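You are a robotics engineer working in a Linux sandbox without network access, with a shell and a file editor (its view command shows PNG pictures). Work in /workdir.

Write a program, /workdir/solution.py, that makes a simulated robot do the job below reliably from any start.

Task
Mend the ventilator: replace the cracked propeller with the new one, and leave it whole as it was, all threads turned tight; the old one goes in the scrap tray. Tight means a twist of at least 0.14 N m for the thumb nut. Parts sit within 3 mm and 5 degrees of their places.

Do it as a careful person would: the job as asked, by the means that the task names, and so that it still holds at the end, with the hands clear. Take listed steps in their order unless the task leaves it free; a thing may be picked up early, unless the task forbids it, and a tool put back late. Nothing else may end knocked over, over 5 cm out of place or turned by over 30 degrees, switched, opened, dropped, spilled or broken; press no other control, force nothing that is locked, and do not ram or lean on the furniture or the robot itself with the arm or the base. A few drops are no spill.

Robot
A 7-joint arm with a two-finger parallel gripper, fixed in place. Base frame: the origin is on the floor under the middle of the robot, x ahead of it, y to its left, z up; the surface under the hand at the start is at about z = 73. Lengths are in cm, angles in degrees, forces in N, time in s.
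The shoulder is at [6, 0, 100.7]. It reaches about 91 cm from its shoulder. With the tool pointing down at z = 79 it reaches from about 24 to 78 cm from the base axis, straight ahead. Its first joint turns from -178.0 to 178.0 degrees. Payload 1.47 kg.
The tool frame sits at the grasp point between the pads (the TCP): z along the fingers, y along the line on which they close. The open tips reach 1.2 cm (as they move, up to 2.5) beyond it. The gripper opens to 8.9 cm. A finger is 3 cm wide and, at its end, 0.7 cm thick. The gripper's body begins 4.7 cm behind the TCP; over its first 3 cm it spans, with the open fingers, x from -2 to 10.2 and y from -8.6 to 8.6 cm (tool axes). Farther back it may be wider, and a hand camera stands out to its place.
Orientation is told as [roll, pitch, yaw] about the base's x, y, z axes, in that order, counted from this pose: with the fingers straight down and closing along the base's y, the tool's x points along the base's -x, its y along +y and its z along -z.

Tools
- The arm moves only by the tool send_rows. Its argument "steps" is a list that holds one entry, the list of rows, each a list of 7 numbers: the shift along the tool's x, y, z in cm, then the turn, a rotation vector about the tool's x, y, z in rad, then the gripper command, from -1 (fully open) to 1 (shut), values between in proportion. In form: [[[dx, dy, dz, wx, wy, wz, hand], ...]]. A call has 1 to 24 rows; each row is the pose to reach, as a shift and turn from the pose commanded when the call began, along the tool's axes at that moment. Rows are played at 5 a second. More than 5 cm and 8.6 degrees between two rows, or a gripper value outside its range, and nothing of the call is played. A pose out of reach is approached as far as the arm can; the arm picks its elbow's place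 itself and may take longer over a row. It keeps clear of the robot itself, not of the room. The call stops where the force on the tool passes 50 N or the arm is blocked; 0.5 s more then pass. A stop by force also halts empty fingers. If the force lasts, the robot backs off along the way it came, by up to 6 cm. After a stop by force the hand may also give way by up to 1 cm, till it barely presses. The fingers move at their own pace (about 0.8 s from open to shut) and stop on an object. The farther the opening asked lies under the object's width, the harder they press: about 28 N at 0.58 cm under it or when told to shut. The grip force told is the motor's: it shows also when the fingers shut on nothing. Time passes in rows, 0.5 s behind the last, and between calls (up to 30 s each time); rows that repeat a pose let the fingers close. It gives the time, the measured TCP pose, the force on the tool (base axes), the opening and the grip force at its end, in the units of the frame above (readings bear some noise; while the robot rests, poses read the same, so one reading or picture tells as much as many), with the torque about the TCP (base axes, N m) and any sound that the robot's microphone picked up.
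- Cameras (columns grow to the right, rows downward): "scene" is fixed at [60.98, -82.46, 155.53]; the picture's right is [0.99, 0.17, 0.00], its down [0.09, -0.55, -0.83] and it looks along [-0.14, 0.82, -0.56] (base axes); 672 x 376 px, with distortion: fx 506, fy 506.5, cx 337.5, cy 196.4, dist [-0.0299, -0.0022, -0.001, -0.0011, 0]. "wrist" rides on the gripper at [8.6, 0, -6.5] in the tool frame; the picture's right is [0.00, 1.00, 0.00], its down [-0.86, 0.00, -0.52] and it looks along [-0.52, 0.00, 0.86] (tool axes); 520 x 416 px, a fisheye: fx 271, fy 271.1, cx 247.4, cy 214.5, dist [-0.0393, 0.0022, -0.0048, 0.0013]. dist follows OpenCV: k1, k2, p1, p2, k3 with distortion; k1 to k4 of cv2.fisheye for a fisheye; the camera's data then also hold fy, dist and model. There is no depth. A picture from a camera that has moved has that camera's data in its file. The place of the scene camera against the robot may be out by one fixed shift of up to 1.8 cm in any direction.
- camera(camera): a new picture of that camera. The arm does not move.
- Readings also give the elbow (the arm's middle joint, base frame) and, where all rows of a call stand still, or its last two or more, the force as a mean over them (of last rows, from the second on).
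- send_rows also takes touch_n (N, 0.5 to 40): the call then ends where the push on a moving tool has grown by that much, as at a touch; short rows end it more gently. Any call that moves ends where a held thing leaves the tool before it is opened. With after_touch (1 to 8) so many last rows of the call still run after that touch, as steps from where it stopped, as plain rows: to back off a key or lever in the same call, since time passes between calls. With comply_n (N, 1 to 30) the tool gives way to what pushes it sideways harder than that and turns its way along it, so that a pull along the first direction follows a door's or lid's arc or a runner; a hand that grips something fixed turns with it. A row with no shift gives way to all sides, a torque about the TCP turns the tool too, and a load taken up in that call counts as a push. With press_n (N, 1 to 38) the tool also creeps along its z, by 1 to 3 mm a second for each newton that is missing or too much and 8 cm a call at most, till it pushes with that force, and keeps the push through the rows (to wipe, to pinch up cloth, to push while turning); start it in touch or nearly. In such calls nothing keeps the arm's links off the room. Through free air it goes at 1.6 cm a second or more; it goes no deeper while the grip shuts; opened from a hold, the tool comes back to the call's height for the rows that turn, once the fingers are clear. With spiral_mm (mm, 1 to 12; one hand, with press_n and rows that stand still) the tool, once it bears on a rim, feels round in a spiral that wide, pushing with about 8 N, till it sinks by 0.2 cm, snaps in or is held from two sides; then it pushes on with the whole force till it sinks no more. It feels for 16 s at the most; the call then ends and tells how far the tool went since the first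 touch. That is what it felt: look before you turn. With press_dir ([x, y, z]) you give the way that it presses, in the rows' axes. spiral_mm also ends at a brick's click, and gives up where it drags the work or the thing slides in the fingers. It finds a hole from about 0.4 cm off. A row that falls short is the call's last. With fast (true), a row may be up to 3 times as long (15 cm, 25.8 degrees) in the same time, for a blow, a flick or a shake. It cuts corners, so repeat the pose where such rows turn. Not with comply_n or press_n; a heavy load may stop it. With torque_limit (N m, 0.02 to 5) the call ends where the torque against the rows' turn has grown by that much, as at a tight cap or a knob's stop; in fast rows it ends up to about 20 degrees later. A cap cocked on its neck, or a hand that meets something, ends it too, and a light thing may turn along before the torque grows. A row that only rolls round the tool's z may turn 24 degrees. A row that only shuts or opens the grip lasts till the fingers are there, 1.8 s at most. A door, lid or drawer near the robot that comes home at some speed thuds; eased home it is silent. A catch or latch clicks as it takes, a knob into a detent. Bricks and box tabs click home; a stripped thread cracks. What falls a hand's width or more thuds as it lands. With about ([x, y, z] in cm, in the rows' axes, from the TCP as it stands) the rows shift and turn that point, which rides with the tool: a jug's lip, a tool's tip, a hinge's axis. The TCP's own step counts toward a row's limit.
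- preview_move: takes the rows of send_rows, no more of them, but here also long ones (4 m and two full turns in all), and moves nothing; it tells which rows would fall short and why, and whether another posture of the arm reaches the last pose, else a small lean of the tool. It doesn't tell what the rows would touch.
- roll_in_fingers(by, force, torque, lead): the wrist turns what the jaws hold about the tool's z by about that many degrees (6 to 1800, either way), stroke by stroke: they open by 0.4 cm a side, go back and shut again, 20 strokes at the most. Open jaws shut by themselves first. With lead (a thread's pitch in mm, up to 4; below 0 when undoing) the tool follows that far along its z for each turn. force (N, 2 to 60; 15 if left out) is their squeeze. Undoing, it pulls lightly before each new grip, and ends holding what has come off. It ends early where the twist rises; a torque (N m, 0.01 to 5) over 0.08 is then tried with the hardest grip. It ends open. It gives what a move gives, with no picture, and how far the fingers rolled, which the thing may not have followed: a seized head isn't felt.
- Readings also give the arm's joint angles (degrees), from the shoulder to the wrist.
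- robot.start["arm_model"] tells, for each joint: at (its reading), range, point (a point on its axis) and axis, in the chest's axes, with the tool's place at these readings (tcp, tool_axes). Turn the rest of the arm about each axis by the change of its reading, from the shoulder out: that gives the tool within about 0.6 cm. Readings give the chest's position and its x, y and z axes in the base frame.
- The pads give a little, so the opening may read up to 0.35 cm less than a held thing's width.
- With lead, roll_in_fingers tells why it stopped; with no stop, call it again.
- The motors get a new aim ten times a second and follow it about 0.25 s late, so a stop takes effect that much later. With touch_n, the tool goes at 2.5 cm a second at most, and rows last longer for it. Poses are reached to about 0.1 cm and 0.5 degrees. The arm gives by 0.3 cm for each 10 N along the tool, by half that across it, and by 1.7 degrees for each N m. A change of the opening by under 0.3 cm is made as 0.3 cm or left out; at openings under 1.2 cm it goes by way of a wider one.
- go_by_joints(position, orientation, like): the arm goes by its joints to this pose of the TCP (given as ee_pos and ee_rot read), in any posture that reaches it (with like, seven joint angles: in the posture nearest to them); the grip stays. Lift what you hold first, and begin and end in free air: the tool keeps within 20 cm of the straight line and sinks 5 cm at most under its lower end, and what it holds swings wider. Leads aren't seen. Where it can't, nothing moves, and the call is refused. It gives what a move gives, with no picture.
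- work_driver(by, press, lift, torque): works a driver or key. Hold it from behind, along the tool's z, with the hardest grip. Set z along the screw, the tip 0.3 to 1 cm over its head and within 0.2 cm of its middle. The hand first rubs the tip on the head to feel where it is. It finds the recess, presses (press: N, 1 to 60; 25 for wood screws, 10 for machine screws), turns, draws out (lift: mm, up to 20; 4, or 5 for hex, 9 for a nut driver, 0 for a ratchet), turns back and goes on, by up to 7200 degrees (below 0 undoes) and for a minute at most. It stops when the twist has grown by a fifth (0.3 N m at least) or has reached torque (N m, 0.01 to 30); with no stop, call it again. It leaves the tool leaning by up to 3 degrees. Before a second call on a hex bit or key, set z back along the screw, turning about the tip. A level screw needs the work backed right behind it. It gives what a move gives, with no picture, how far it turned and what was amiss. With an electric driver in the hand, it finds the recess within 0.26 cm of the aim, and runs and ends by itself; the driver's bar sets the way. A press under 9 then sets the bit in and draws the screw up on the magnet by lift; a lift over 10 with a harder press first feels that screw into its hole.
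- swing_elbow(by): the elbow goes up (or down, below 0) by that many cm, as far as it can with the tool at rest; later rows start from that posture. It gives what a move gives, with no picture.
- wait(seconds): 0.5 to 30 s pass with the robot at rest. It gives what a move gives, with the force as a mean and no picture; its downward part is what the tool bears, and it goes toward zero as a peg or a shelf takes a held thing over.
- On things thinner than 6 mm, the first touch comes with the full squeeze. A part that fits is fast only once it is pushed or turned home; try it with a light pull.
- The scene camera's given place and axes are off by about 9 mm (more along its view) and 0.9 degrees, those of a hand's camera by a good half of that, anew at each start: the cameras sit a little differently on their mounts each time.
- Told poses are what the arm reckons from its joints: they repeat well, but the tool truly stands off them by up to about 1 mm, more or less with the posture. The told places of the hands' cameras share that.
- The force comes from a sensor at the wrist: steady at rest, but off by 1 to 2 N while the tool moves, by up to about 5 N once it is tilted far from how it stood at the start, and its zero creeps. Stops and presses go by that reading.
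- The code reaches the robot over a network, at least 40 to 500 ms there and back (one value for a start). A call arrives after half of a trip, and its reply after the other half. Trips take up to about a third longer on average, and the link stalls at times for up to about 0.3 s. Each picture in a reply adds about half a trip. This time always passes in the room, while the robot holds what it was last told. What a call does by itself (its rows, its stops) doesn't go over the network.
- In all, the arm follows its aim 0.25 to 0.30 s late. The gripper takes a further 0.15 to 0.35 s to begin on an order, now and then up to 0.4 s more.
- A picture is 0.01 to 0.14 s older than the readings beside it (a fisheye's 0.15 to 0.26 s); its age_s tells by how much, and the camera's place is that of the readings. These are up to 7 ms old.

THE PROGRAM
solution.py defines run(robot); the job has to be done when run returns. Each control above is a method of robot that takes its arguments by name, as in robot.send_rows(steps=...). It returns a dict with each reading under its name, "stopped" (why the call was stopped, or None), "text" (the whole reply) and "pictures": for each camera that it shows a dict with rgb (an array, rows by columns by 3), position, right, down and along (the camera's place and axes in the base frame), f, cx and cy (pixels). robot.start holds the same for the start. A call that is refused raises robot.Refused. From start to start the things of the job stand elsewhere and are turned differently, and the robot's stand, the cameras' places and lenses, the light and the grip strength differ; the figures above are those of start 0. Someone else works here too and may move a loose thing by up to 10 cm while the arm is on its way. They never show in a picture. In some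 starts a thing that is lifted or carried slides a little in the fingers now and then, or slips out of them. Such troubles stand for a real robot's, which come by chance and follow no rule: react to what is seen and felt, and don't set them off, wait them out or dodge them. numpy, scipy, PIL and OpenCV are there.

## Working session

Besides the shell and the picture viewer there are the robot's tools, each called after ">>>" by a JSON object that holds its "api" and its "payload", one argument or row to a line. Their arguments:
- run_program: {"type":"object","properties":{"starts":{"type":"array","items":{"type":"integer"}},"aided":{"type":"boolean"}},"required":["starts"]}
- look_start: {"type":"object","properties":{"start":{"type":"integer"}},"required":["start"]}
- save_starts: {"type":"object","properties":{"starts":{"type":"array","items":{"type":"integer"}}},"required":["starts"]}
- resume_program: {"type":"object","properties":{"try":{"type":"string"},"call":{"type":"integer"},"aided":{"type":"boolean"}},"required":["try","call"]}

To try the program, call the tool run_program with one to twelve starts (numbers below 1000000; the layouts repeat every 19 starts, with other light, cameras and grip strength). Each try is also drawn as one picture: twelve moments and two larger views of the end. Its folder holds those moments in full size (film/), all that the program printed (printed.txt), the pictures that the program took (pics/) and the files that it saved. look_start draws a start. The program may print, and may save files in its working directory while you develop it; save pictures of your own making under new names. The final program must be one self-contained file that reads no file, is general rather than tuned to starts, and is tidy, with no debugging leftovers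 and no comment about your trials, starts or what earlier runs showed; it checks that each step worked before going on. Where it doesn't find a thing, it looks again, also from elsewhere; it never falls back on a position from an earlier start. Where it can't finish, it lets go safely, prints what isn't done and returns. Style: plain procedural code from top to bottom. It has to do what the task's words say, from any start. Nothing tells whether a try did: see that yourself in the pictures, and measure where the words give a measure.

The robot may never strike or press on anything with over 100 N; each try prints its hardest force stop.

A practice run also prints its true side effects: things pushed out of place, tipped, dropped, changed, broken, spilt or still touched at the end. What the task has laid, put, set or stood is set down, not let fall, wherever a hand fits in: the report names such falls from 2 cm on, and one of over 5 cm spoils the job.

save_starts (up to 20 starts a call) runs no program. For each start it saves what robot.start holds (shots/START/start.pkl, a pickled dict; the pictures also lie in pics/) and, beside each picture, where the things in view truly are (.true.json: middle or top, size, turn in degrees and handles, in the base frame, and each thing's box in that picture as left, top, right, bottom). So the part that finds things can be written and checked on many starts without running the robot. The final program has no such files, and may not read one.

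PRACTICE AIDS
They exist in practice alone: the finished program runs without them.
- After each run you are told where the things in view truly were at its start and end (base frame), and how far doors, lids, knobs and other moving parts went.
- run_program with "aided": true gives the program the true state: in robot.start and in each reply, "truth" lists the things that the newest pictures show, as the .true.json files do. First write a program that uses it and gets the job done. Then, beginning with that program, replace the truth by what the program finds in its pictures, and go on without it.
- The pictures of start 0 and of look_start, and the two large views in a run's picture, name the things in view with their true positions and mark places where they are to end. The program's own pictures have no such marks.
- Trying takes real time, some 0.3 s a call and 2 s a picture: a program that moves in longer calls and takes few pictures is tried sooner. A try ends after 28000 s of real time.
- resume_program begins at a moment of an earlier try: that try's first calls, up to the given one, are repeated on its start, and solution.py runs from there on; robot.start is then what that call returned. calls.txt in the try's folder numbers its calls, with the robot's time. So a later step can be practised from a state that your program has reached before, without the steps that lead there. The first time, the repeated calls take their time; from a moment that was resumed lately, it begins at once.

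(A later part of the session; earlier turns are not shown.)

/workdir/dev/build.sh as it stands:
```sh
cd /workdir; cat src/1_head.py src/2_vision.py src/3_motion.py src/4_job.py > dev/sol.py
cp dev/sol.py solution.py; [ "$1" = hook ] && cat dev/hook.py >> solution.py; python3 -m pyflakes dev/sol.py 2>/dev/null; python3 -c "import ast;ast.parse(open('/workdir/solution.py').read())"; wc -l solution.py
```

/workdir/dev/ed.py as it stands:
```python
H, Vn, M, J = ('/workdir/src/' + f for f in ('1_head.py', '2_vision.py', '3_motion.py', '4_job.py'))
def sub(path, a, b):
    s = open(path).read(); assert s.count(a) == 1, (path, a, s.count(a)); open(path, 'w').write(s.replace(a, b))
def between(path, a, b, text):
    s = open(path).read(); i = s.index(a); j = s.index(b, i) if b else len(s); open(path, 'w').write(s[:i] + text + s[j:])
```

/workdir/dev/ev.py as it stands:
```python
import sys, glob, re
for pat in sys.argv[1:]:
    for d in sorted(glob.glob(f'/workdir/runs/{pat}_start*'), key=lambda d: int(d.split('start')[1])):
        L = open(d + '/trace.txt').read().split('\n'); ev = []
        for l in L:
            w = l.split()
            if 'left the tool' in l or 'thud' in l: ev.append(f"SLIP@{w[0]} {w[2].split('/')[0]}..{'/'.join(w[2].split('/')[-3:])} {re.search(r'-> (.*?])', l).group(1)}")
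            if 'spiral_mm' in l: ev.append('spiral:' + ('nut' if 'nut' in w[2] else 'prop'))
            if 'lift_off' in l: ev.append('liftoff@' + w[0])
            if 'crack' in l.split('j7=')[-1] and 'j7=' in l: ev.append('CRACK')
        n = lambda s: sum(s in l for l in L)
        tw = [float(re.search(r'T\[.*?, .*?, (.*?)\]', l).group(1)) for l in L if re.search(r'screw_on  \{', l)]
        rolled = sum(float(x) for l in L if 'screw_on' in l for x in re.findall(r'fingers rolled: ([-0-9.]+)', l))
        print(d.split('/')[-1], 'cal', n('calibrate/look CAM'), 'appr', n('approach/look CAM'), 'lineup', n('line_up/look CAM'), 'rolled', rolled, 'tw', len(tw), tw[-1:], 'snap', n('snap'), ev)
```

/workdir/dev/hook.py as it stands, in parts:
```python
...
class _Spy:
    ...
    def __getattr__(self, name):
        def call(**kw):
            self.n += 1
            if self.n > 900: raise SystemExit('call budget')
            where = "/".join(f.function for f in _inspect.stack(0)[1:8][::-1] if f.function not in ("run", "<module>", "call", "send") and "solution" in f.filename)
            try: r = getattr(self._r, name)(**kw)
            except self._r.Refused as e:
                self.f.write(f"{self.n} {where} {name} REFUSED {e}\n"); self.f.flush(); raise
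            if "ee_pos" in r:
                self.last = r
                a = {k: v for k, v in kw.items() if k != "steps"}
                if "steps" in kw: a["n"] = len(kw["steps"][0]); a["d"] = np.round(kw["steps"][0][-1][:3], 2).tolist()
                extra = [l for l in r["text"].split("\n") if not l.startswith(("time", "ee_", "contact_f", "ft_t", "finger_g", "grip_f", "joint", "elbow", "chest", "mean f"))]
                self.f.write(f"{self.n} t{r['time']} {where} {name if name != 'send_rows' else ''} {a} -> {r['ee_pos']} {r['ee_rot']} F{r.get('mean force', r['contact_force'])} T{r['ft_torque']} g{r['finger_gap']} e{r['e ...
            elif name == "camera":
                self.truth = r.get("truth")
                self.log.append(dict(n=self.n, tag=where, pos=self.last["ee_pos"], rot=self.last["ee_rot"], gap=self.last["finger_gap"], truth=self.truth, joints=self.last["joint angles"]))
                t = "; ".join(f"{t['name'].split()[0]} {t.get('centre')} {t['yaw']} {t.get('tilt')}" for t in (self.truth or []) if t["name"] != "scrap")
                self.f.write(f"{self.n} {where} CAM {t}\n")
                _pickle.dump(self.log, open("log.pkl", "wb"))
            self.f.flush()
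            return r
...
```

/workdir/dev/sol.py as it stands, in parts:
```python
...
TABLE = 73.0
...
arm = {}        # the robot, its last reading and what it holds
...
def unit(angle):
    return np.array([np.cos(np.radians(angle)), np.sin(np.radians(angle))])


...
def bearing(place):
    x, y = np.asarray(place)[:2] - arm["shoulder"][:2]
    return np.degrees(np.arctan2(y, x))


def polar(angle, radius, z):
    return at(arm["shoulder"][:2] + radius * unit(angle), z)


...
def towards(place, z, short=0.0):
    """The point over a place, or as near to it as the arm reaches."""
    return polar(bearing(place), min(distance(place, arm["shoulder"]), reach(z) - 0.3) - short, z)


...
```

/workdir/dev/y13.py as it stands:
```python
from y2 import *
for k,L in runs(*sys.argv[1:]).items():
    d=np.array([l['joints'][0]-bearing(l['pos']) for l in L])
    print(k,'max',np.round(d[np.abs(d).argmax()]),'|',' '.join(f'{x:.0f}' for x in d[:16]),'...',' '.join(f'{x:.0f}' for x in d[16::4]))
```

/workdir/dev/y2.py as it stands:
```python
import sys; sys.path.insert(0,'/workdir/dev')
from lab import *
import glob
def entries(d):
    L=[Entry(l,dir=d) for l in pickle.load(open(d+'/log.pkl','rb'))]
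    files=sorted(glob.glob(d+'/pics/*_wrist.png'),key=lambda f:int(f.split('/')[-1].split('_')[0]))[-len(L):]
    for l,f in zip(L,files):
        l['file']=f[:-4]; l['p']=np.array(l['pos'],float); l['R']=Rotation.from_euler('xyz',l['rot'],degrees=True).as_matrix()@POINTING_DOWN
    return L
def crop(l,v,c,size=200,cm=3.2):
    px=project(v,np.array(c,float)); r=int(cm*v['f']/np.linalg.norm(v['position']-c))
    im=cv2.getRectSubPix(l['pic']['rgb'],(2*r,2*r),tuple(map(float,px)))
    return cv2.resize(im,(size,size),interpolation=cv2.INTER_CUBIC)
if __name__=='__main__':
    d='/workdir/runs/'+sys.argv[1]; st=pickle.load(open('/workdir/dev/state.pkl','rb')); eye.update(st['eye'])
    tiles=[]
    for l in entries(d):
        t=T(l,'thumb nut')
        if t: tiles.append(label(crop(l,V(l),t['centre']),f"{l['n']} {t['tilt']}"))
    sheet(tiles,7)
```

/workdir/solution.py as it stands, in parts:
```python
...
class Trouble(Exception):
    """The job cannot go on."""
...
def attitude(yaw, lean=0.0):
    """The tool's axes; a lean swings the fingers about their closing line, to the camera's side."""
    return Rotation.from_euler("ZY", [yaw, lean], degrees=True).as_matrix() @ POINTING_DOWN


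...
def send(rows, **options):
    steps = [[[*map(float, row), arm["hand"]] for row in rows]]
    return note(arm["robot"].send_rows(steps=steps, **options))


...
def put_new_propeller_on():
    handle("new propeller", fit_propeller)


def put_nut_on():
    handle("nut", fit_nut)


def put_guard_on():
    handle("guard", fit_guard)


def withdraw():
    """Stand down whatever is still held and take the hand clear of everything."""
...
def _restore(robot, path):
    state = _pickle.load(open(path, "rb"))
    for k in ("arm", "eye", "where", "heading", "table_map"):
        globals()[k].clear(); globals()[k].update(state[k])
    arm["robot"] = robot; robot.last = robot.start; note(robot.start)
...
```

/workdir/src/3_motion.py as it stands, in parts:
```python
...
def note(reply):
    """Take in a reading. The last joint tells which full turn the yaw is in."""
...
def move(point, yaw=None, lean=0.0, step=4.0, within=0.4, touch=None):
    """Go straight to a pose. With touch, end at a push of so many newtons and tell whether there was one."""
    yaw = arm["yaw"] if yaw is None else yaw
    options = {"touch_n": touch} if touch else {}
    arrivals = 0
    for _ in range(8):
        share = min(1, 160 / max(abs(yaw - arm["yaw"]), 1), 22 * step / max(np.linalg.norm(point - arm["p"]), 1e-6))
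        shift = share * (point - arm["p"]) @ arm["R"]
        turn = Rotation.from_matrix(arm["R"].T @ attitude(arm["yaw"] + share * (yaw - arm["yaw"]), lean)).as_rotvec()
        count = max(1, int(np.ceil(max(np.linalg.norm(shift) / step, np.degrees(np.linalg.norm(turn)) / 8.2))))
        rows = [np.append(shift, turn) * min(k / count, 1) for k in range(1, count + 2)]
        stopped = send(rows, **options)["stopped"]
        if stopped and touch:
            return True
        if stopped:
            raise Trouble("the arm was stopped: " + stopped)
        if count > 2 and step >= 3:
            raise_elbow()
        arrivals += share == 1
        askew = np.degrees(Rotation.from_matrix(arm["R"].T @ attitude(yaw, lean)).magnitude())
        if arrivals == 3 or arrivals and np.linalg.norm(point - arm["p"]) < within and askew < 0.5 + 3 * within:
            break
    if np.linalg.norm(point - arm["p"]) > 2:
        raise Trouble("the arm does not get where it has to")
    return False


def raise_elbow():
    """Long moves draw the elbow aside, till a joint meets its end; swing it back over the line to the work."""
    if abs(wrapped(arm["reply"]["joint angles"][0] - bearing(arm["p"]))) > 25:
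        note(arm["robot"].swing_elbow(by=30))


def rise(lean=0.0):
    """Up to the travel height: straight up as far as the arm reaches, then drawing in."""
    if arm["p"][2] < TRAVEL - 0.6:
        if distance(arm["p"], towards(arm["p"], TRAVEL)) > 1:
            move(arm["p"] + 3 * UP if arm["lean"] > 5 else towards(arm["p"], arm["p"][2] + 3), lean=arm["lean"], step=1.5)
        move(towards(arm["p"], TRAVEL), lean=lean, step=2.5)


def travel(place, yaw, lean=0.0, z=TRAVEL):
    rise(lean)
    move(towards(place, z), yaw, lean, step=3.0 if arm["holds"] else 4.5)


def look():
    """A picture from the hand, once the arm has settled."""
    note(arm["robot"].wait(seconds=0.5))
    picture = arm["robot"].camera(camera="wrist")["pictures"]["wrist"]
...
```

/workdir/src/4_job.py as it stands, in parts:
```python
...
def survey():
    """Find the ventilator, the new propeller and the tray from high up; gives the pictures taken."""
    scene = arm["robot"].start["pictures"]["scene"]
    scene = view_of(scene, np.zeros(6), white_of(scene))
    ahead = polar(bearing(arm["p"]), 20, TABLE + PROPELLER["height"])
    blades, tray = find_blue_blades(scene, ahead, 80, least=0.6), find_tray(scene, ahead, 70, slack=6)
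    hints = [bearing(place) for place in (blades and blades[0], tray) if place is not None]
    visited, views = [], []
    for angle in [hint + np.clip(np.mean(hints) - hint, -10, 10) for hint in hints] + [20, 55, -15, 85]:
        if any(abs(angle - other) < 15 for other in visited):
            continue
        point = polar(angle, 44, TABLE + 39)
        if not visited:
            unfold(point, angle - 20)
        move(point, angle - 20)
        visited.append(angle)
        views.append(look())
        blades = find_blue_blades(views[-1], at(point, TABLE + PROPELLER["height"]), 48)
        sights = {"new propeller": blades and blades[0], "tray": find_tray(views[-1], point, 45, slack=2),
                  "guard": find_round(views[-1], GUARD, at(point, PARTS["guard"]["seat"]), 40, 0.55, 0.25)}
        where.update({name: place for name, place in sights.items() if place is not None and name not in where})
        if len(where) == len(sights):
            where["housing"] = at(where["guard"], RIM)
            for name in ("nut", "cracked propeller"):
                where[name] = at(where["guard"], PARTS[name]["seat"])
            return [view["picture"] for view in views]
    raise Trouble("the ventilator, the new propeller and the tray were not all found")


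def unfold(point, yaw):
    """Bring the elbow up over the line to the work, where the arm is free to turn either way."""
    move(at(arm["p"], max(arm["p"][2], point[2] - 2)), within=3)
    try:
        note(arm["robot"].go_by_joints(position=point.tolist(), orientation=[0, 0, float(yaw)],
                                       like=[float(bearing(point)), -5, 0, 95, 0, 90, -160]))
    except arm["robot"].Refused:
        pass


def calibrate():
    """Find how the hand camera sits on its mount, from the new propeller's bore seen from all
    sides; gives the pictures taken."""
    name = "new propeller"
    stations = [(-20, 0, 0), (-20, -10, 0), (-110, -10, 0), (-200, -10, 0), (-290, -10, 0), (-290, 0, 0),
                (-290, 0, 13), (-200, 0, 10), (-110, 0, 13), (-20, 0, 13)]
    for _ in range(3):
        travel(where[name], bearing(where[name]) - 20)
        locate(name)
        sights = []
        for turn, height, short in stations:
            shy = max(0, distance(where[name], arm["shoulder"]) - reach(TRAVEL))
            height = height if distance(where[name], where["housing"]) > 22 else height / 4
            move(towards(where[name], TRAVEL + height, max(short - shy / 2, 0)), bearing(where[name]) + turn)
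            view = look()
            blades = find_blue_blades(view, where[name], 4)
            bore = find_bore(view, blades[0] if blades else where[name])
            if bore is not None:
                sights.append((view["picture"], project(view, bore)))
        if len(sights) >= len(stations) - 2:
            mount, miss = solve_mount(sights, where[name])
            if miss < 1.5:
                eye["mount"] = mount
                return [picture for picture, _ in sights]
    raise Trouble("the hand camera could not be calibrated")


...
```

```bash
cd /workdir; python3 --version; sed -i 's/r\["joint angles"\]\[6\]/r['"'"'joint angles'"'"'][6]/; s/r\["joint angles"\]\[:3\]/r['"'"'joint angles'"'"'][:3]/; s/bearing(r\["ee_pos"\])/bearing(r['"'"'ee_pos'"'"'])/' dev/hook.py; grep -n 'j7=' dev/hook.py | cut -c200-420; cd dev; cat > e12.py <<'E'
from ed import *
sub(M, '''        if count > 2 and step >= 3:
            raise_elbow()
''', '')
sub(M, '''    for _ in range(8):
        share =''', '''    for _ in range(8):
        if step >= 3:
            raise_elbow()
        share =''')
between(M, 'def raise_elbow', 'def rise(', '''def raise_elbow():
    """Long moves and turns draw the elbow aside, till a joint meets its end; swing it back up."""
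    if abs((arm["reply"]["elbow"] - arm["shoulder"])[:2] @ unit(bearing(arm["p"]) + 90)) > 5:
        note(arm["robot"].swing_elbow(by=30))


def unfold(angle):
    """Go high over the table at a bearing, in the posture from which the arm is free to turn either way."""
    point = polar(angle, 44, TABLE + 39)
    move(towards(arm["p"], max(arm["p"][2], point[2] - 2)), within=3)
    try:
        note(arm["robot"].go_by_joints(position=point.tolist(), orientation=[0, 0, float(angle - 20)],
                                       like=[float(angle), -5, 0, 95, 0, 90, -160]))
    except arm["robot"].Refused:
        pass


''')
sub(M, '''    rise(lean)
    move(towards(place, z), yaw, lean, step=3.0 if arm["holds"] else 4.5)
''', '''    rise(lean)
    raise_elbow()
    if not arm["holds"] and abs(arm["reply"]["joint angles"][0] - bearing(arm["p"])) > 80:
        unfold(bearing(place))
    move(towards(place, z), yaw, lean, step=3.0 if arm["holds"] else 4.5)
    raise_elbow()
''')
between(J, 'def unfold(point, yaw):', 'def calibrate', '')
sub(J, '''        point = polar(angle, 44, TABLE + 39)
        if not visited:
            unfold(point, angle - 20)
''', '''        point = polar(angle, 44, TABLE + 39)
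        if not visited:
            unfold(angle)
''')
E
python3 e12.py; cd ..; sh dev/build.sh hook; sed -n 35,105p src/3_motion.py
```

```text
Python 3.13.15
{r['finger_gap']} e{r['elbow'][2]:.0f} j7={r['joint angles'][6]} J{[round(x) for x in r['joint angles'][:3]]}b{bearing(r['ee_pos']):.0f} {' | '.join(extra)[:200]}\n")
1144 solution.py
    set_fingers(PARTS[name]["width"] - 0.85)


def move(point, yaw=None, lean=0.0, step=4.0, within=0.4, touch=None):
    """Go straight to a pose. With touch, end at a push of so many newtons and tell whether there was one."""
    yaw = arm["yaw"] if yaw is None else yaw
    options = {"touch_n": touch} if touch else {}
    arrivals = 0
    for _ in range(8):
        if step >= 3:
            raise_elbow()
        share = min(1, 160 / max(abs(yaw - arm["yaw"]), 1), 22 * step / max(np.linalg.norm(point - arm["p"]), 1e-6))
        shift = share * (point - arm["p"]) @ arm["R"]
        turn = Rotation.from_matrix(arm["R"].T @ attitude(arm["yaw"] + share * (yaw - arm["yaw"]), lean)).as_rotvec()
        count = max(1, int(np.ceil(max(np.linalg.norm(shift) / step, np.degrees(np.linalg.norm(turn)) / 8.2))))
        rows = [np.append(shift, turn) * min(k / count, 1) for k in range(1, count + 2)]
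        stopped = send(rows, **options)["stopped"]
        if stopped and touch:
            return True
        if stopped:
            raise Trouble("the arm was stopped: " + stopped)
        arrivals += share == 1
        askew = np.degrees(Rotation.from_matrix(arm["R"].T @ attitude(yaw, lean)).magnitude())
        if arrivals == 3 or arrivals and np.linalg.norm(point - arm["p"]) < within and askew < 0.5 + 3 * within:
            break
    if np.linalg.norm(point - arm["p"]) > 2:
        raise Trouble("the arm does not get where it has to")
    return False


def raise_elbow():
    """Long moves and turns draw the elbow aside, till a joint meets its end; swing it back up."""
    if abs((arm["reply"]["elbow"] - arm["shoulder"])[:2] @ unit(bearing(arm["p"]) + 90)) > 5:
        note(arm["robot"].swing_elbow(by=30))


def unfold(angle):
    """Go high over the table at a bearing, in the posture from which the arm is free to turn either way."""
    point = polar(angle, 44, TABLE + 39)
    move(towards(arm["p"], max(arm["p"][2], point[2] - 2)), within=3)
    try:
        note(arm["robot"].go_by_joints(position=point.tolist(), orientation=[0, 0, float(angle - 20)],
                                       like=[float(angle), -5, 0, 95, 0, 90, -160]))
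    except arm["robot"].Refused:
        pass


def rise(lean=0.0):
    """Up to the travel height: straight up as far as the arm reaches, then drawing in."""
    if arm["p"][2] < TRAVEL - 0.6:
        if distance(arm["p"], towards(arm["p"], TRAVEL)) > 1:
            move(arm["p"] + 3 * UP if arm["lean"] > 5 else towards(arm["p"], arm["p"][2] + 3), lean=arm["lean"], step=1.5)
        move(towards(arm["p"], TRAVEL), lean=lean, step=2.5)


def travel(place, yaw, lean=0.0, z=TRAVEL):
    rise(lean)
    raise_elbow()
    if not arm["holds"] and abs(arm["reply"]["joint angles"][0] - bearing(arm["p"])) > 80:
        unfold(bearing(place))
    move(towards(place, z), yaw, lean, step=3.0 if arm["holds"] else 4.5)
    raise_elbow()


def look():
    """A picture from the hand, once the arm has settled."""
    note(arm["robot"].wait(seconds=0.5))
    picture = arm["robot"].camera(camera="wrist")["pictures"]["wrist"]
    if "white" not in eye:
        eye["white"] = white_of(picture)
    return view_of(picture, eye["mount"], eye["white"])
```

```bash
cd /workdir/dev; cat > e13.py <<'E'
from ed import *
between(M, '    for _ in range(8):\n        if step >= 3', '    if np.linalg.norm(point - arm["p"]) > 2:', '''    for _ in range(9):
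        if step >= 3:
            raise_elbow()
        askew = np.degrees(Rotation.from_matrix(arm["R"].T @ attitude(yaw, lean)).magnitude())
        if arrivals == 3 or arrivals and np.linalg.norm(point - arm["p"]) < within and askew < 0.5 + 3 * within:
            break
        share = min(1, 160 / max(abs(yaw - arm["yaw"]), 1), 22 * step / max(np.linalg.norm(point - arm["p"]), 1e-6))
        shift = share * (point - arm["p"]) @ arm["R"]
        turn = Rotation.from_matrix(arm["R"].T @ attitude(arm["yaw"] + share * (yaw - arm["yaw"]), lean)).as_rotvec()
        count = max(1, int(np.ceil(max(np.linalg.norm(shift) / step, np.degrees(np.linalg.norm(turn)) / 8.2))))
        rows = [np.append(shift, turn) * min(k / count, 1) for k in range(1, count + 2)]
        stopped = send(rows, **options)["stopped"]
        if stopped and touch:
            return True
        if stopped:
            raise Trouble("the arm was stopped: " + stopped)
        arrivals += share == 1
''')
sub(M, '''    rise(lean)
    raise_elbow()
''', '''    rise(lean)
''')
sub(M, '''else 4.5)
    raise_elbow()
''', '''else 4.5)
''')
E
python3 e13.py; cd ..; sh dev/build.sh hook; grep '^#' runs/036_start72/trace.txt runs/036_start52/trace.txt; cat >> solution.py <<'E'

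def _test(robot):
    _restore(robot, "/workdir/runs/036_start72/state_put_new_propeller_on.pkl")
    put_new_propeller_on(); put_nut_on(); put_guard_on(); withdraw()
E
```

```text
1142 solution.py
runs/036_start72/trace.txt:# remove_guard after call 53
runs/036_start72/trace.txt:# remove_nut after call 75
runs/036_start72/trace.txt:# scrap_cracked_propeller after call 104
runs/036_start72/trace.txt:# put_new_propeller_on after call 147
runs/036_start72/trace.txt:# put_nut_on after call 185
runs/036_start72/trace.txt:# put_guard_on after call 231
runs/036_start52/trace.txt:# remove_guard after call 51
runs/036_start52/trace.txt:# remove_nut after call 72
runs/036_start52/trace.txt:# scrap_cracked_propeller after call 102
runs/036_start52/trace.txt:# put_new_propeller_on after call 146
runs/036_start52/trace.txt:# put_nut_on after call 182
runs/036_start52/trace.txt:# put_guard_on after call 230
```

>>> {"api": "resume_program", "payload": {
  "try": "036_start72",
  "call": 147,
  "aided": true
}}

```text
start 72: the program ran to its end; ended at 861 s after 121 calls; force stops 0; side effects: none; picture: runs/037_start72/film.png
truly, at the start (base frame, cm): ventilator middle [43.9, 36.0, 79.6], turned -46.0 degrees; new propeller middle [55.3, 11.1, 74.6], turned -117.0 degrees; thumb nut middle [43.9, 36.0, 86.1], turned -46.0 degrees; wire guard middle [43.9, 36.0, 87.5], turned -46.0 degrees; cracked propeller middle [43.9, 36.0, 83.4], turned -46.0 degrees; scrap top [21.9, 46.7, 73.4], turned -48.0 degrees
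truly, at the end (base frame, cm): ventilator middle [43.9, 36.0, 79.6], turned -46.0 degrees; new propeller middle [43.9, 36.0, 83.4], turned -144.0 degrees; thumb nut middle [43.9, 36.0, 86.1], turned -167.0 degrees; wire guard middle [43.9, 36.0, 87.5], turned -46.0 degrees; cracked propeller middle [21.8, 46.7, 75.0], turned 43.0 degrees; scrap top [21.9, 46.7, 73.4], turned -48.0 degrees; scrap tray middle [21.9, 46.7, 74.2], turned -48.0 degrees
```

```bash
cd /workdir; grep -v -e "look wait" -e CAM runs/037_start72/trace.txt | sed -e 's/F\[.*e1\([0-9][0-9]\)/e1\1/; s/{.*}//; s/[^ ]*\/\([a-z_]*\/[a-z_]*\) /\1 /' | cut -c1-150 | awk 'NR<14 || /swing|travel|joints/' | head -60
```

```text
# put_new_propeller_on after call 0
1 t474.0 set_fingers/stay   -> [43.81, 35.98, 94.04] [-0.2, -0.1, 10.0] e128 j7=-154.6 J[-96, -15, 136]b44 
2 t476.2 unfold/move   -> [43.88, 35.93, 110.07] [0.1, 0.0, 10.0] e129 j7=-152.7 J[-98, -13, 135]b44 
3 t480.3 travel/unfold go_by_joints  -> [48.93, 9.78, 111.97] [-0.1, -0.1, -7.2] e130 j7=-159.7 J[15, -7, -2]b13 
4 t483.0 travel/move   -> [55.06, 11.13, 93.97] [0.1, 0.4, -60.9] e129 j7=-106.8 J[14, 8, -1]b13 
7 t486.9 travel/move   -> [55.07, 11.16, 94.02] [-0.1, -0.1, -60.8] e129 j7=-106.4 J[14, 8, -1]b13 
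8 t492.1 approach/move   -> [55.09, 11.21, 84.25] [-0.1, 0.0, -60.8] e128 j7=-106.4 J[13, 16, 0]b13 
11 t497.7 approach/move   -> [55.11, 11.17, 80.12] [-0.1, 0.0, -60.8] e126 j7=-106.4 J[13, 20, 0]b13 
14 t502.6 approach/move   -> [55.12, 11.19, 77.23] [-0.1, 0.0, -60.8] e125 j7=-106.3 J[13, 24, 0]b13 
17 t506.8 set_fingers/stay   -> [55.12, 11.19, 77.25] [-0.1, 0.0, -60.3] e125 j7=-106.8 J[13, 24, 0]b13 
18 t508.9 take/move   -> [55.2, 11.18, 78.78] [-0.1, 0.0, -60.3] e126 j7=-106.7 J[13, 22, 0]b13 
19 t511.6 rise/move   -> [55.0, 11.02, 94.06] [0.4, 0.1, -60.3] e129 j7=-107.2 J[11, 7, 1]b13 
20 t514.9 travel/move   -> [43.85, 36.19, 93.92] [0.1, 0.0, -86.1] e128 j7=-47.9 J[31, 12, 14]b44 
39 t550.1 travel/move   -> [38.14, 12.77, 93.96] [-0.1, -0.1, -39.9] e130 j7=-117.5 J[24, -22, -2]b22 
42 t554.0 travel/move   -> [37.84, 12.74, 94.1] [-0.1, -0.1, -39.9] e130 j7=-117.3 J[24, -23, -2]b22 
56 t584.2 travel/move   -> [43.69, 36.07, 93.85] [-0.3, -0.2, 13.6] e128 j7=-148.2 J[37, 11, 8]b44 
88 t793.6 travel/move   -> [65.75, -6.77, 93.99] [-0.1, 0.2, -65.0] e124 j7=-119.9 J[-11, 27, 5]b-6 
91 t797.5 travel/move   -> [65.75, -6.76, 93.99] [-0.1, 0.1, -65.0] e124 j7=-119.9 J[-11, 27, 5]b-6 
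104 t826.6 travel/move   -> [43.71, 35.95, 93.91] [0.2, 0.0, -45.4] e128 j7=-86.2 J[17, 12, 28]b44 
```

```bash
cd /workdir; sh dev/build.sh hook
```

```text
1142 solution.py
```

>>> {"api": "run_program", "payload": {
  "starts": [52,74,75,76,77,78,79,80,81,82,83,84],
  "aided": true
}}

```text
start 52: the program ran to its end; ended at 768 s after 260 calls; force stops 0; side effects: none; picture: runs/038_start52/film.png
truly, at the start (base frame, cm): ventilator middle [46.6, 31.3, 79.6], turned -24.0 degrees; new propeller middle [68.4, 6.8, 74.6], turned -139.0 degrees; thumb nut middle [46.6, 31.3, 86.1], turned -24.0 degrees; wire guard middle [46.6, 31.3, 87.5], turned -24.0 degrees; cracked propeller middle [46.6, 31.3, 83.4], turned -24.0 degrees; scrap top [29.1, 54.5, 73.4], turned -49.0 degrees; scrap tray middle [29.1, 54.5, 74.2], turned -49.0 degrees
truly, at the end (base frame, cm): ventilator middle [46.6, 31.3, 79.6], turned -24.0 degrees; new propeller middle [46.5, 31.3, 83.4], turned -119.0 degrees; thumb nut middle [46.6, 31.3, 86.1], turned -161.0 degrees; wire guard middle [46.6, 31.3, 87.5], turned -23.0 degrees; cracked propeller middle [29.0, 54.7, 75.0], turned 39.0 degrees; scrap top [29.1, 54.5, 73.4], turned -49.0 degrees
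The ventilator is mended.

start 74: the program ran to its end; ended at 846 s after 283 calls; force stops 0; side effects: none; picture: runs/038_start74/film.png
truly, at the start (base frame, cm): ventilator middle [52.3, 51.3, 79.6], turned -31.0 degrees; new propeller middle [74.7, 34.3, 74.6], turned 88.0 degrees; thumb nut middle [52.3, 51.3, 86.1], turned -31.0 degrees; wire guard middle [52.3, 51.3, 87.5], turned -31.0 degrees; cracked propeller middle [52.3, 51.3, 83.4], turned -31.0 degrees; scrap top [23.4, 57.9, 73.4], turned -52.0 degrees
truly, at the end (base frame, cm): ventilator middle [52.3, 51.3, 79.6], turned -31.0 degrees; new propeller middle [52.3, 51.4, 83.4], turned 53.0 degrees; thumb nut middle [52.3, 51.3, 86.1], turned 31.0 degrees; wire guard middle [52.3, 51.3, 87.5], turned -32.0 degrees; cracked propeller middle [23.2, 57.9, 75.0], turned 47.0 degrees; scrap top [23.4, 57.9, 73.4], turned -52.0 degrees
The ventilator is mended.

start 75: the program ran to its end; ended at 729 s after 249 calls; force stops 0; side effects: none; picture: runs/038_start75/film.png
truly, at the start (base frame, cm): ventilator middle [54.2, 47.9, 79.6], turned -33.0 degrees; new propeller middle [69.1, 24.6, 74.6], turned 38.0 degrees; thumb nut middle [54.2, 47.9, 86.1], turned -33.0 degrees; wire guard middle [54.2, 47.9, 87.5], turned -33.0 degrees; cracked propeller middle [54.2, 47.9, 83.4], turned -33.0 degrees; scrap top [28.3, 58.9, 73.4], turned -64.0 degrees
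truly, at the end (base frame, cm): ventilator middle [54.2, 47.9, 79.6], turned -32.0 degrees; new propeller middle [54.1, 47.9, 83.4], turned 52.0 degrees; thumb nut middle [54.2, 47.9, 86.1], turned 29.0 degrees; wire guard middle [54.2, 47.9, 87.5], turned -33.0 degrees; cracked propeller middle [28.2, 59.1, 75.0], turned 43.0 degrees; scrap top [28.3, 58.9, 73.4], turned -64.0 degrees
The ventilator is mended.

start 76: the program ran to its end; ended at 695 s after 257 calls; force stops 0; side effects: none; picture: runs/038_start76/film.png
truly, at the start (base frame, cm): ventilator middle [51.2, 29.4, 79.6], turned -76.0 degrees; new propeller middle [70.1, 5.3, 74.6], turned 91.0 degrees; thumb nut middle [51.2, 29.4, 86.1], turned -76.0 degrees; wire guard middle [51.2, 29.4, 87.5], turned -76.0 degrees; cracked propeller middle [51.2, 29.4, 83.4], turned -76.0 degrees; scrap top [28.0, 53.3, 73.4], turned -55.0 degrees
truly, at the end (base frame, cm): ventilator middle [51.2, 29.4, 79.6], turned -76.0 degrees; new propeller middle [51.2, 29.4, 83.4], turned 97.0 degrees; thumb nut middle [51.2, 29.4, 86.1], turned -15.0 degrees; wire guard middle [51.2, 29.4, 87.5], turned -76.0 degrees; cracked propeller middle [28.1, 53.5, 75.0], turned -46.0 degrees; scrap top [28.0, 53.3, 73.4], turned -55.0 degrees
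The ventilator is mended.

start 77: the program ran to its end; ended at 757 s after 283 calls; force stops 0; side effects: none; picture: runs/038_start77/film.png
truly, at the start (base frame, cm): ventilator middle [50.2, 24.9, 79.6], turned -47.0 degrees; new propeller middle [76.8, 13.0, 74.6], turned -132.0 degrees; thumb nut middle [50.2, 24.9, 86.1], turned -47.0 degrees; wire guard middle [50.2, 24.9, 87.5], turned -47.0 degrees; cracked propeller middle [50.2, 24.9, 83.4], turned -47.0 degrees; scrap top [25.2, 43.2, 73.4], turned -42.0 degrees; scrap tray middle [25.2, 43.2, 74.2], turned -42.0 degrees
truly, at the end (base frame, cm): ventilator middle [50.1, 24.9, 79.6], turned -47.0 degrees; new propeller middle [50.1, 24.9, 83.4], turned -147.0 degrees; thumb nut middle [50.1, 24.9, 86.1], turned -166.0 degrees; wire guard middle [50.1, 24.9, 87.5], turned -47.0 degrees; cracked propeller middle [25.0, 43.4, 75.0], turned 35.0 degrees; scrap top [25.2, 43.2, 73.4], turned -42.0 degrees
The ventilator is mended.

start 78: the program ran to its end; ended at 734 s after 266 calls; force stops 0; side effects: none; picture: runs/038_start78/film.png
truly, at the start (base frame, cm): ventilator middle [43.2, 28.9, 79.6], turned -49.0 degrees; new propeller middle [68.7, 15.2, 74.6], turned -94.0 degrees; thumb nut middle [43.2, 28.9, 86.1], turned -49.0 degrees; wire guard middle [43.2, 28.9, 87.5], turned -49.0 degrees; cracked propeller middle [43.2, 28.9, 83.4], turned -49.0 degrees; scrap top [20.0, 43.8, 73.4], turned -52.0 degrees
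truly, at the end (base frame, cm): ventilator middle [43.1, 28.9, 79.6], turned -48.0 degrees; new propeller middle [43.1, 28.9, 83.4], turned -144.0 degrees; wire guard middle [43.1, 28.9, 87.5], turned -44.0 degrees; cracked propeller middle [20.0, 43.9, 75.0], turned 41.0 degrees; scrap top [20.0, 43.8, 73.4], turned -52.0 degrees; scrap tray middle [20.0, 43.8, 74.2], turned -52.0 degrees
The ventilator is mended.

start 79: the program ran to its end; ended at 734 s after 279 calls; force stops 0; side effects: none; picture: runs/038_start79/film.png
truly, at the start (base frame, cm): ventilator middle [53.8, 32.5, 79.6], turned -40.0 degrees; new propeller middle [66.9, 12.0, 74.6], turned 20.0 degrees; thumb nut middle [53.8, 32.5, 86.1], turned -40.0 degrees; wire guard middle [53.8, 32.5, 87.5], turned -40.0 degrees; cracked propeller middle [53.8, 32.5, 83.4], turned -40.0 degrees; scrap top [32.5, 49.3, 73.4], turned -12.0 degrees
truly, at the end (base frame, cm): ventilator middle [53.7, 32.5, 79.6], turned -40.0 degrees; new propeller middle [53.7, 32.5, 83.4], turned -48.0 degrees; thumb nut middle [53.7, 32.5, 86.1], turned 173.0 degrees; wire guard middle [53.7, 32.5, 87.5], turned -40.0 degrees; cracked propeller middle [32.4, 49.4, 75.0], turned 33.0 degrees; scrap top [32.5, 49.3, 73.4], turned -12.0 degrees; scrap tray middle [32.5, 49.3, 74.2], turned -12.0 degrees
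The new propeller is not in the fingers; looking for it.
The ventilator is mended.

start 80: the program ran to its end; ended at 786 s after 254 calls; force stops 0; side effects: none; picture: runs/038_start80/film.png
truly, at the start (base frame, cm): ventilator middle [47.6, 36.7, 79.6], turned -71.0 degrees; new propeller middle [68.0, 16.3, 74.6], turned 124.0 degrees; thumb nut middle [47.6, 36.7, 86.1], turned -71.0 degrees; wire guard middle [47.6, 36.7, 87.5], turned -71.0 degrees; cracked propeller middle [47.6, 36.7, 83.4], turned -71.0 degrees; scrap top [23.9, 50.0, 73.4], turned -52.0 degrees; scrap tray middle [23.9, 50.0, 74.2], turned -52.0 degrees
truly, at the end (base frame, cm): ventilator middle [47.6, 36.7, 79.6], turned -71.0 degrees; new propeller middle [47.6, 36.8, 83.4], turned -170.0 degrees; thumb nut middle [47.6, 36.7, 86.1], turned -25.0 degrees; wire guard middle [47.6, 36.7, 87.5], turned -71.0 degrees; cracked propeller middle [23.8, 50.3, 75.0], turned -45.0 degrees; scrap top [23.9, 50.0, 73.4], turned -52.0 degrees; scrap tray middle [23.9, 50.0, 74.2], turned -52.0 degrees
The ventilator is mended.

start 81: the program ran to its end; ended at 793 s after 265 calls; force stops 0; side effects: none; picture: runs/038_start81/film.png
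truly, at the start (base frame, cm): ventilator middle [58.1, 41.6, 79.6], turned -47.0 degrees; new propeller middle [66.8, 8.7, 74.6], turned -34.0 degrees; thumb nut middle [58.1, 41.6, 86.1], turned -47.0 degrees; wire guard middle [58.1, 41.6, 87.5], turned -47.0 degrees; cracked propeller middle [58.1, 41.6, 83.4], turned -47.0 degrees; scrap top [28.5, 47.6, 73.4], turned -31.0 degrees
truly, at the end (base frame, cm): ventilator middle [58.1, 41.6, 79.6], turned -47.0 degrees; new propeller middle [58.1, 41.6, 83.4], turned -54.0 degrees; thumb nut middle [58.1, 41.6, 86.1], turned -168.0 degrees; wire guard middle [58.1, 41.6, 87.5], turned -47.0 degrees; cracked propeller middle [28.5, 47.8, 75.0], turned 39.0 degrees; scrap top [28.5, 47.6, 73.4], turned -31.0 degrees; scrap tray middle [28.5, 47.6, 74.2], turned -31.0 degrees
The ventilator is mended.

start 82: the program ran to its end; ended at 735 s after 247 calls; force stops 0; side effects: none; picture: runs/038_start82/film.png
truly, at the start (base frame, cm): ventilator middle [52.8, 39.4, 79.6], turned -41.0 degrees; new propeller middle [67.0, 20.1, 74.6], turned -141.0 degrees; thumb nut middle [52.8, 39.4, 86.1], turned -41.0 degrees; wire guard middle [52.8, 39.4, 87.5], turned -41.0 degrees; cracked propeller middle [52.8, 39.4, 83.4], turned -41.0 degrees; scrap top [30.5, 59.9, 73.4], turned -55.0 degrees
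truly, at the end (base frame, cm): ventilator middle [52.8, 39.4, 79.6], turned -41.0 degrees; new propeller middle [52.8, 39.4, 83.4], turned -139.0 degrees; thumb nut middle [52.8, 39.4, 86.1], turned 27.0 degrees; wire guard middle [52.8, 39.4, 87.5], turned -40.0 degrees; cracked propeller middle [30.5, 60.0, 75.0], turned 46.0 degrees; scrap top [30.5, 59.9, 73.4], turned -55.0 degrees
The ventilator is mended.

start 83: the program ran to its end; ended at 745 s after 259 calls; force stops 0; side effects: none; picture: runs/038_start83/film.png
truly, at the start (base frame, cm): ventilator middle [46.3, 33.2, 79.6], turned -46.0 degrees; new propeller middle [55.4, 7.8, 74.6], turned -171.0 degrees; thumb nut middle [46.3, 33.2, 86.1], turned -46.0 degrees; wire guard middle [46.3, 33.2, 87.5], turned -46.0 degrees; cracked propeller middle [46.3, 33.2, 83.4], turned -46.0 degrees; scrap top [25.7, 47.9, 73.4], turned -23.0 degrees
truly, at the end (base frame, cm): ventilator middle [46.2, 33.2, 79.6], turned -46.0 degrees; new propeller middle [46.2, 33.2, 83.4], turned 125.0 degrees; thumb nut middle [46.2, 33.2, 86.1], turned 16.0 degrees; wire guard middle [46.2, 33.2, 87.5], turned -43.0 degrees; cracked propeller middle [25.6, 47.9, 75.0], turned 48.0 degrees; scrap top [25.7, 47.9, 73.4], turned -23.0 degrees; scrap tray middle [25.7, 47.9, 74.2], turned -23.0 degrees
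The ventilator is mended.

start 84: the program ran to its end; ended at 764 s after 290 calls; force stops 0; side effects: none; picture: runs/038_start84/film.png
truly, at the start (base frame, cm): ventilator middle [55.9, 41.4, 79.6], turned -43.0 degrees; new propeller middle [69.3, 18.6, 74.6], turned -164.0 degrees; thumb nut middle [55.9, 41.4, 86.1], turned -43.0 degrees; wire guard middle [55.9, 41.4, 87.5], turned -43.0 degrees; cracked propeller middle [55.9, 41.4, 83.4], turned -43.0 degrees; scrap top [32.1, 53.1, 73.4], turned -58.0 degrees
truly, at the end (base frame, cm): ventilator middle [55.9, 41.4, 79.6], turned -43.0 degrees; new propeller middle [55.8, 41.4, 83.4], turned 129.0 degrees; thumb nut middle [55.9, 41.4, 86.1], turned 20.0 degrees; wire guard middle [55.9, 41.4, 87.5], turned -43.0 degrees; cracked propeller middle [32.0, 53.1, 75.0], turned 40.0 degrees; scrap top [32.1, 53.1, 73.4], turned -58.0 degrees; scrap tray middle [32.1, 53.1, 74.2], turned -58.0 degrees
The ventilator is mended.
```

```bash
cd /workdir; python3 dev/ev.py 038 | cut -c1-220; python3 dev/y13.py 038; grep -c go_by_joints runs/038*/trace.txt | tr '\n' ' '; grep CAM runs/038_start78/trace.txt | tail -8 | cut -c1-260
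```

```text
038_start52 cal 10 appr 9 lineup 6 rolled 2161.0 tw 2 [0.23] snap 1 []
038_start74 cal 10 appr 12 lineup 6 rolled 2113.0 tw 4 [0.34] snap 1 []
038_start75 cal 10 appr 9 lineup 6 rolled 2113.0 tw 1 [0.25] snap 1 []
038_start76 cal 10 appr 9 lineup 6 rolled 2140.0 tw 2 [0.29] snap 1 []
038_start77 cal 10 appr 12 lineup 6 rolled 2113.0 tw 3 [0.36] snap 1 []
038_start78 cal 10 appr 9 lineup 7 rolled 2161.0 tw 3 [0.28] snap 1 []
038_start79 cal 10 appr 12 lineup 6 rolled 2171.0 tw 1 [0.24] snap 1 ['SLIP@159 step..take/rise/move [66.89, 11.89, 87.17]']
038_start80 cal 10 appr 9 lineup 6 rolled 2170.0 tw 3 [0.26] snap 1 []
038_start81 cal 10 appr 9 lineup 6 rolled 2122.0 tw 13 [0.33] snap 1 []
038_start82 cal 10 appr 9 lineup 6 rolled 2122.0 tw 3 [0.36] snap 1 []
038_start83 cal 10 appr 9 lineup 6 rolled 2161.0 tw 2 [0.37] snap 1 []
038_start84 cal 20 appr 9 lineup 6 rolled 2161.0 tw 1 [0.24] snap 1 []
038_start52 max -26.0 | 3 -16 3 2 2 14 10 15 15 24 14 7 1 2 -9 -9 ... -6 8 -2 18 14 7 19 -3 -26
038_start74 max -23.0 | 3 2 2 1 8 13 16 18 7 -4 -16 -21 -10 -11 -11 -8 ... -8 -9 -21 4 -4 -4 -7 -10 -23 -11
038_start75 max 24.0 | -1 1 1 2 11 5 13 11 24 14 3 -7 -2 -5 -5 0 ... -2 -10 -12 2 0 -4 -5 -11 -12
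038_start76 max -23.0 | 5 -17 4 4 3 15 14 5 5 7 1 -6 -11 -8 -21 -21 ... -16 -14 -23 9 5 -4 6 20 11
038_start77 max -52.0 | 2 2 2 1 7 12 16 17 30 3 -9 -19 -9 -28 -28 -24 ... -24 -30 -40 5 -3 -8 3 -18 -5 -17
038_start78 max -57.0 | 1 -19 2 2 1 14 9 14 14 21 12 4 -2 0 -11 -11 ... -11 -36 -50 -1 -4 -5 11 -19 -3
038_start79 max -30.0 | 2 4 4 3 15 12 17 17 25 17 11 7 7 1 1 7 ... 8 -22 -16 -0 -3 -0 -8 -1 5 -8
038_start80 max -34.0 | 1 3 3 2 14 11 14 14 22 13 4 -3 -0 -9 -9 -1 ... -4 -18 -17 9 -4 7 -3 -7 -24
038_start81 max -34.0 | 2 5 4 4 18 13 18 19 26 19 14 10 10 3 3 6 ... 6 -13 -18 5 2 -9 -4 -20 -11
038_start82 max 21.0 | 1 2 2 1 14 9 14 13 21 11 3 -4 -1 -6 -6 1 ... -1 1 -4 13 11 -1 6 -9 -20
038_start83 max 32.0 | 2 6 6 5 14 26 31 32 30 30 22 16 16 1 1 3 ... 1 -9 -20 6 -7 -13 -2 -4 -25
038_start84 max -24.0 | 1 2 2 2 13 8 13 12 21 10 1 -8 -3 -3 -3 -3 ... 8 14 -7 -6 -15 -13 -0 3 -7 -3 -19 -14
runs/038_start52/trace.txt:2 runs/038_start74/trace.txt:1 runs/038_start75/trace.txt:1 runs/038_start76/trace.txt:1 runs/038_start77/trace.txt:1 runs/038_start78/trace.txt:1 runs/038_start79/trace.txt:1 runs/038_start80/trace.txt:1 runs/038_start81/trace.txt:1 runs/038_start82/trace.txt:1 runs/038_start83/trace.txt:1 runs/038_start84/trace.txt:1 228 step/put_nut_on/handle/fit_nut/locate/search/look CAM ventilator [43.1, 28.8, 79.6] -49.0 0; new [43.1, 28.9, 83.4] -144.0 0; thumb [43.1, 28.8, 86.1] -163.0 0; wire [64.4, -5.1, 75.2] -63.0 0; cracked [20.0, 43.9, 75.0] 41.0 0; ventilator [56.6, 57.9, 86.
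232 put_guard_on/handle/take/approach/locate/search/look CAM ventilator [43.1, 28.8, 79.6] -49.0 0; new [43.1, 28.9, 83.4] -144.0 0; wire [64.4, -5.1, 75.2] -63.0 0; cracked [20.0, 43.9, 75.0] 41.0 0; seal [84.1, -2.1, 73.5] -135.0 0; tea [90.5, -8.5, 76.2] -1
236 step/put_guard_on/handle/take/approach/look CAM ventilator [43.1, 28.8, 79.6] -49.0 0; new [43.1, 28.9, 83.4] -144.0 0; wire [64.4, -5.1, 75.2] -63.0 0; cracked [20.0, 43.9, 75.0] 41.0 0; seal [84.1, -2.1, 73.5] -135.0 0; tea [90.5, -8.5, 76.2] -135.0 0; s
239 step/put_guard_on/handle/take/approach/look CAM ventilator [43.1, 28.8, 79.6] -49.0 0; new [43.1, 28.9, 83.4] -144.0 0; wire [64.4, -5.1, 75.2] -63.0 0; cracked [20.0, 43.9, 75.0] 41.0 0; seal [84.1, -2.1, 73.5] -135.0 0; tea [90.5, -8.5, 76.2] -135.0 0; s
242 step/put_guard_on/handle/take/approach/look CAM ventilator [43.1, 28.8, 79.6] -49.0 0; new [43.1, 28.9, 83.4] -144.0 0; wire [64.4, -5.1, 75.2] -63.0 0; cracked [20.0, 43.9, 75.0] 41.0 0; seal [84.1, -2.1, 73.5] -135.0 0; tea [90.5, -8.5, 76.2] -135.0 0; s
248 step/put_guard_on/handle/fit_guard/line_up/look CAM ventilator [43.1, 28.8, 79.6] -49.0 0; new [43.1, 28.9, 83.4] -144.0 0; thumb [43.1, 28.8, 86.1] -163.0 0; wire [43.2, 28.8, 90.7] -45.0 0; cracked [20.0, 43.9, 75.0] 41.0 0; ventilator [56.6, 57.9, 86.3]
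253 step/put_guard_on/handle/fit_guard/line_up/look CAM ventilator [43.1, 28.8, 79.6] -49.0 0; new [43.1, 28.9, 83.4] -144.0 0; thumb [43.1, 28.8, 86.1] -163.0 0; wire [43.1, 28.8, 89.6] -45.0 0; cracked [20.0, 43.9, 75.0] 41.0 0; ventilator [56.6, 57.9, 86.3]
265 step/put_guard_on/handle/fit_guard/locate/search/look CAM ventilator [43.1, 28.9, 79.6] -48.0 0; new [43.1, 28.9, 83.4] -144.0 0; thumb [43.1, 28.9, 86.1] -163.0 0; wire [43.1, 28.9, 87.5] -44.0 0; cracked [20.0, 43.9, 75.0] 41.0 0; ventilator [56.6, 57.9,
```

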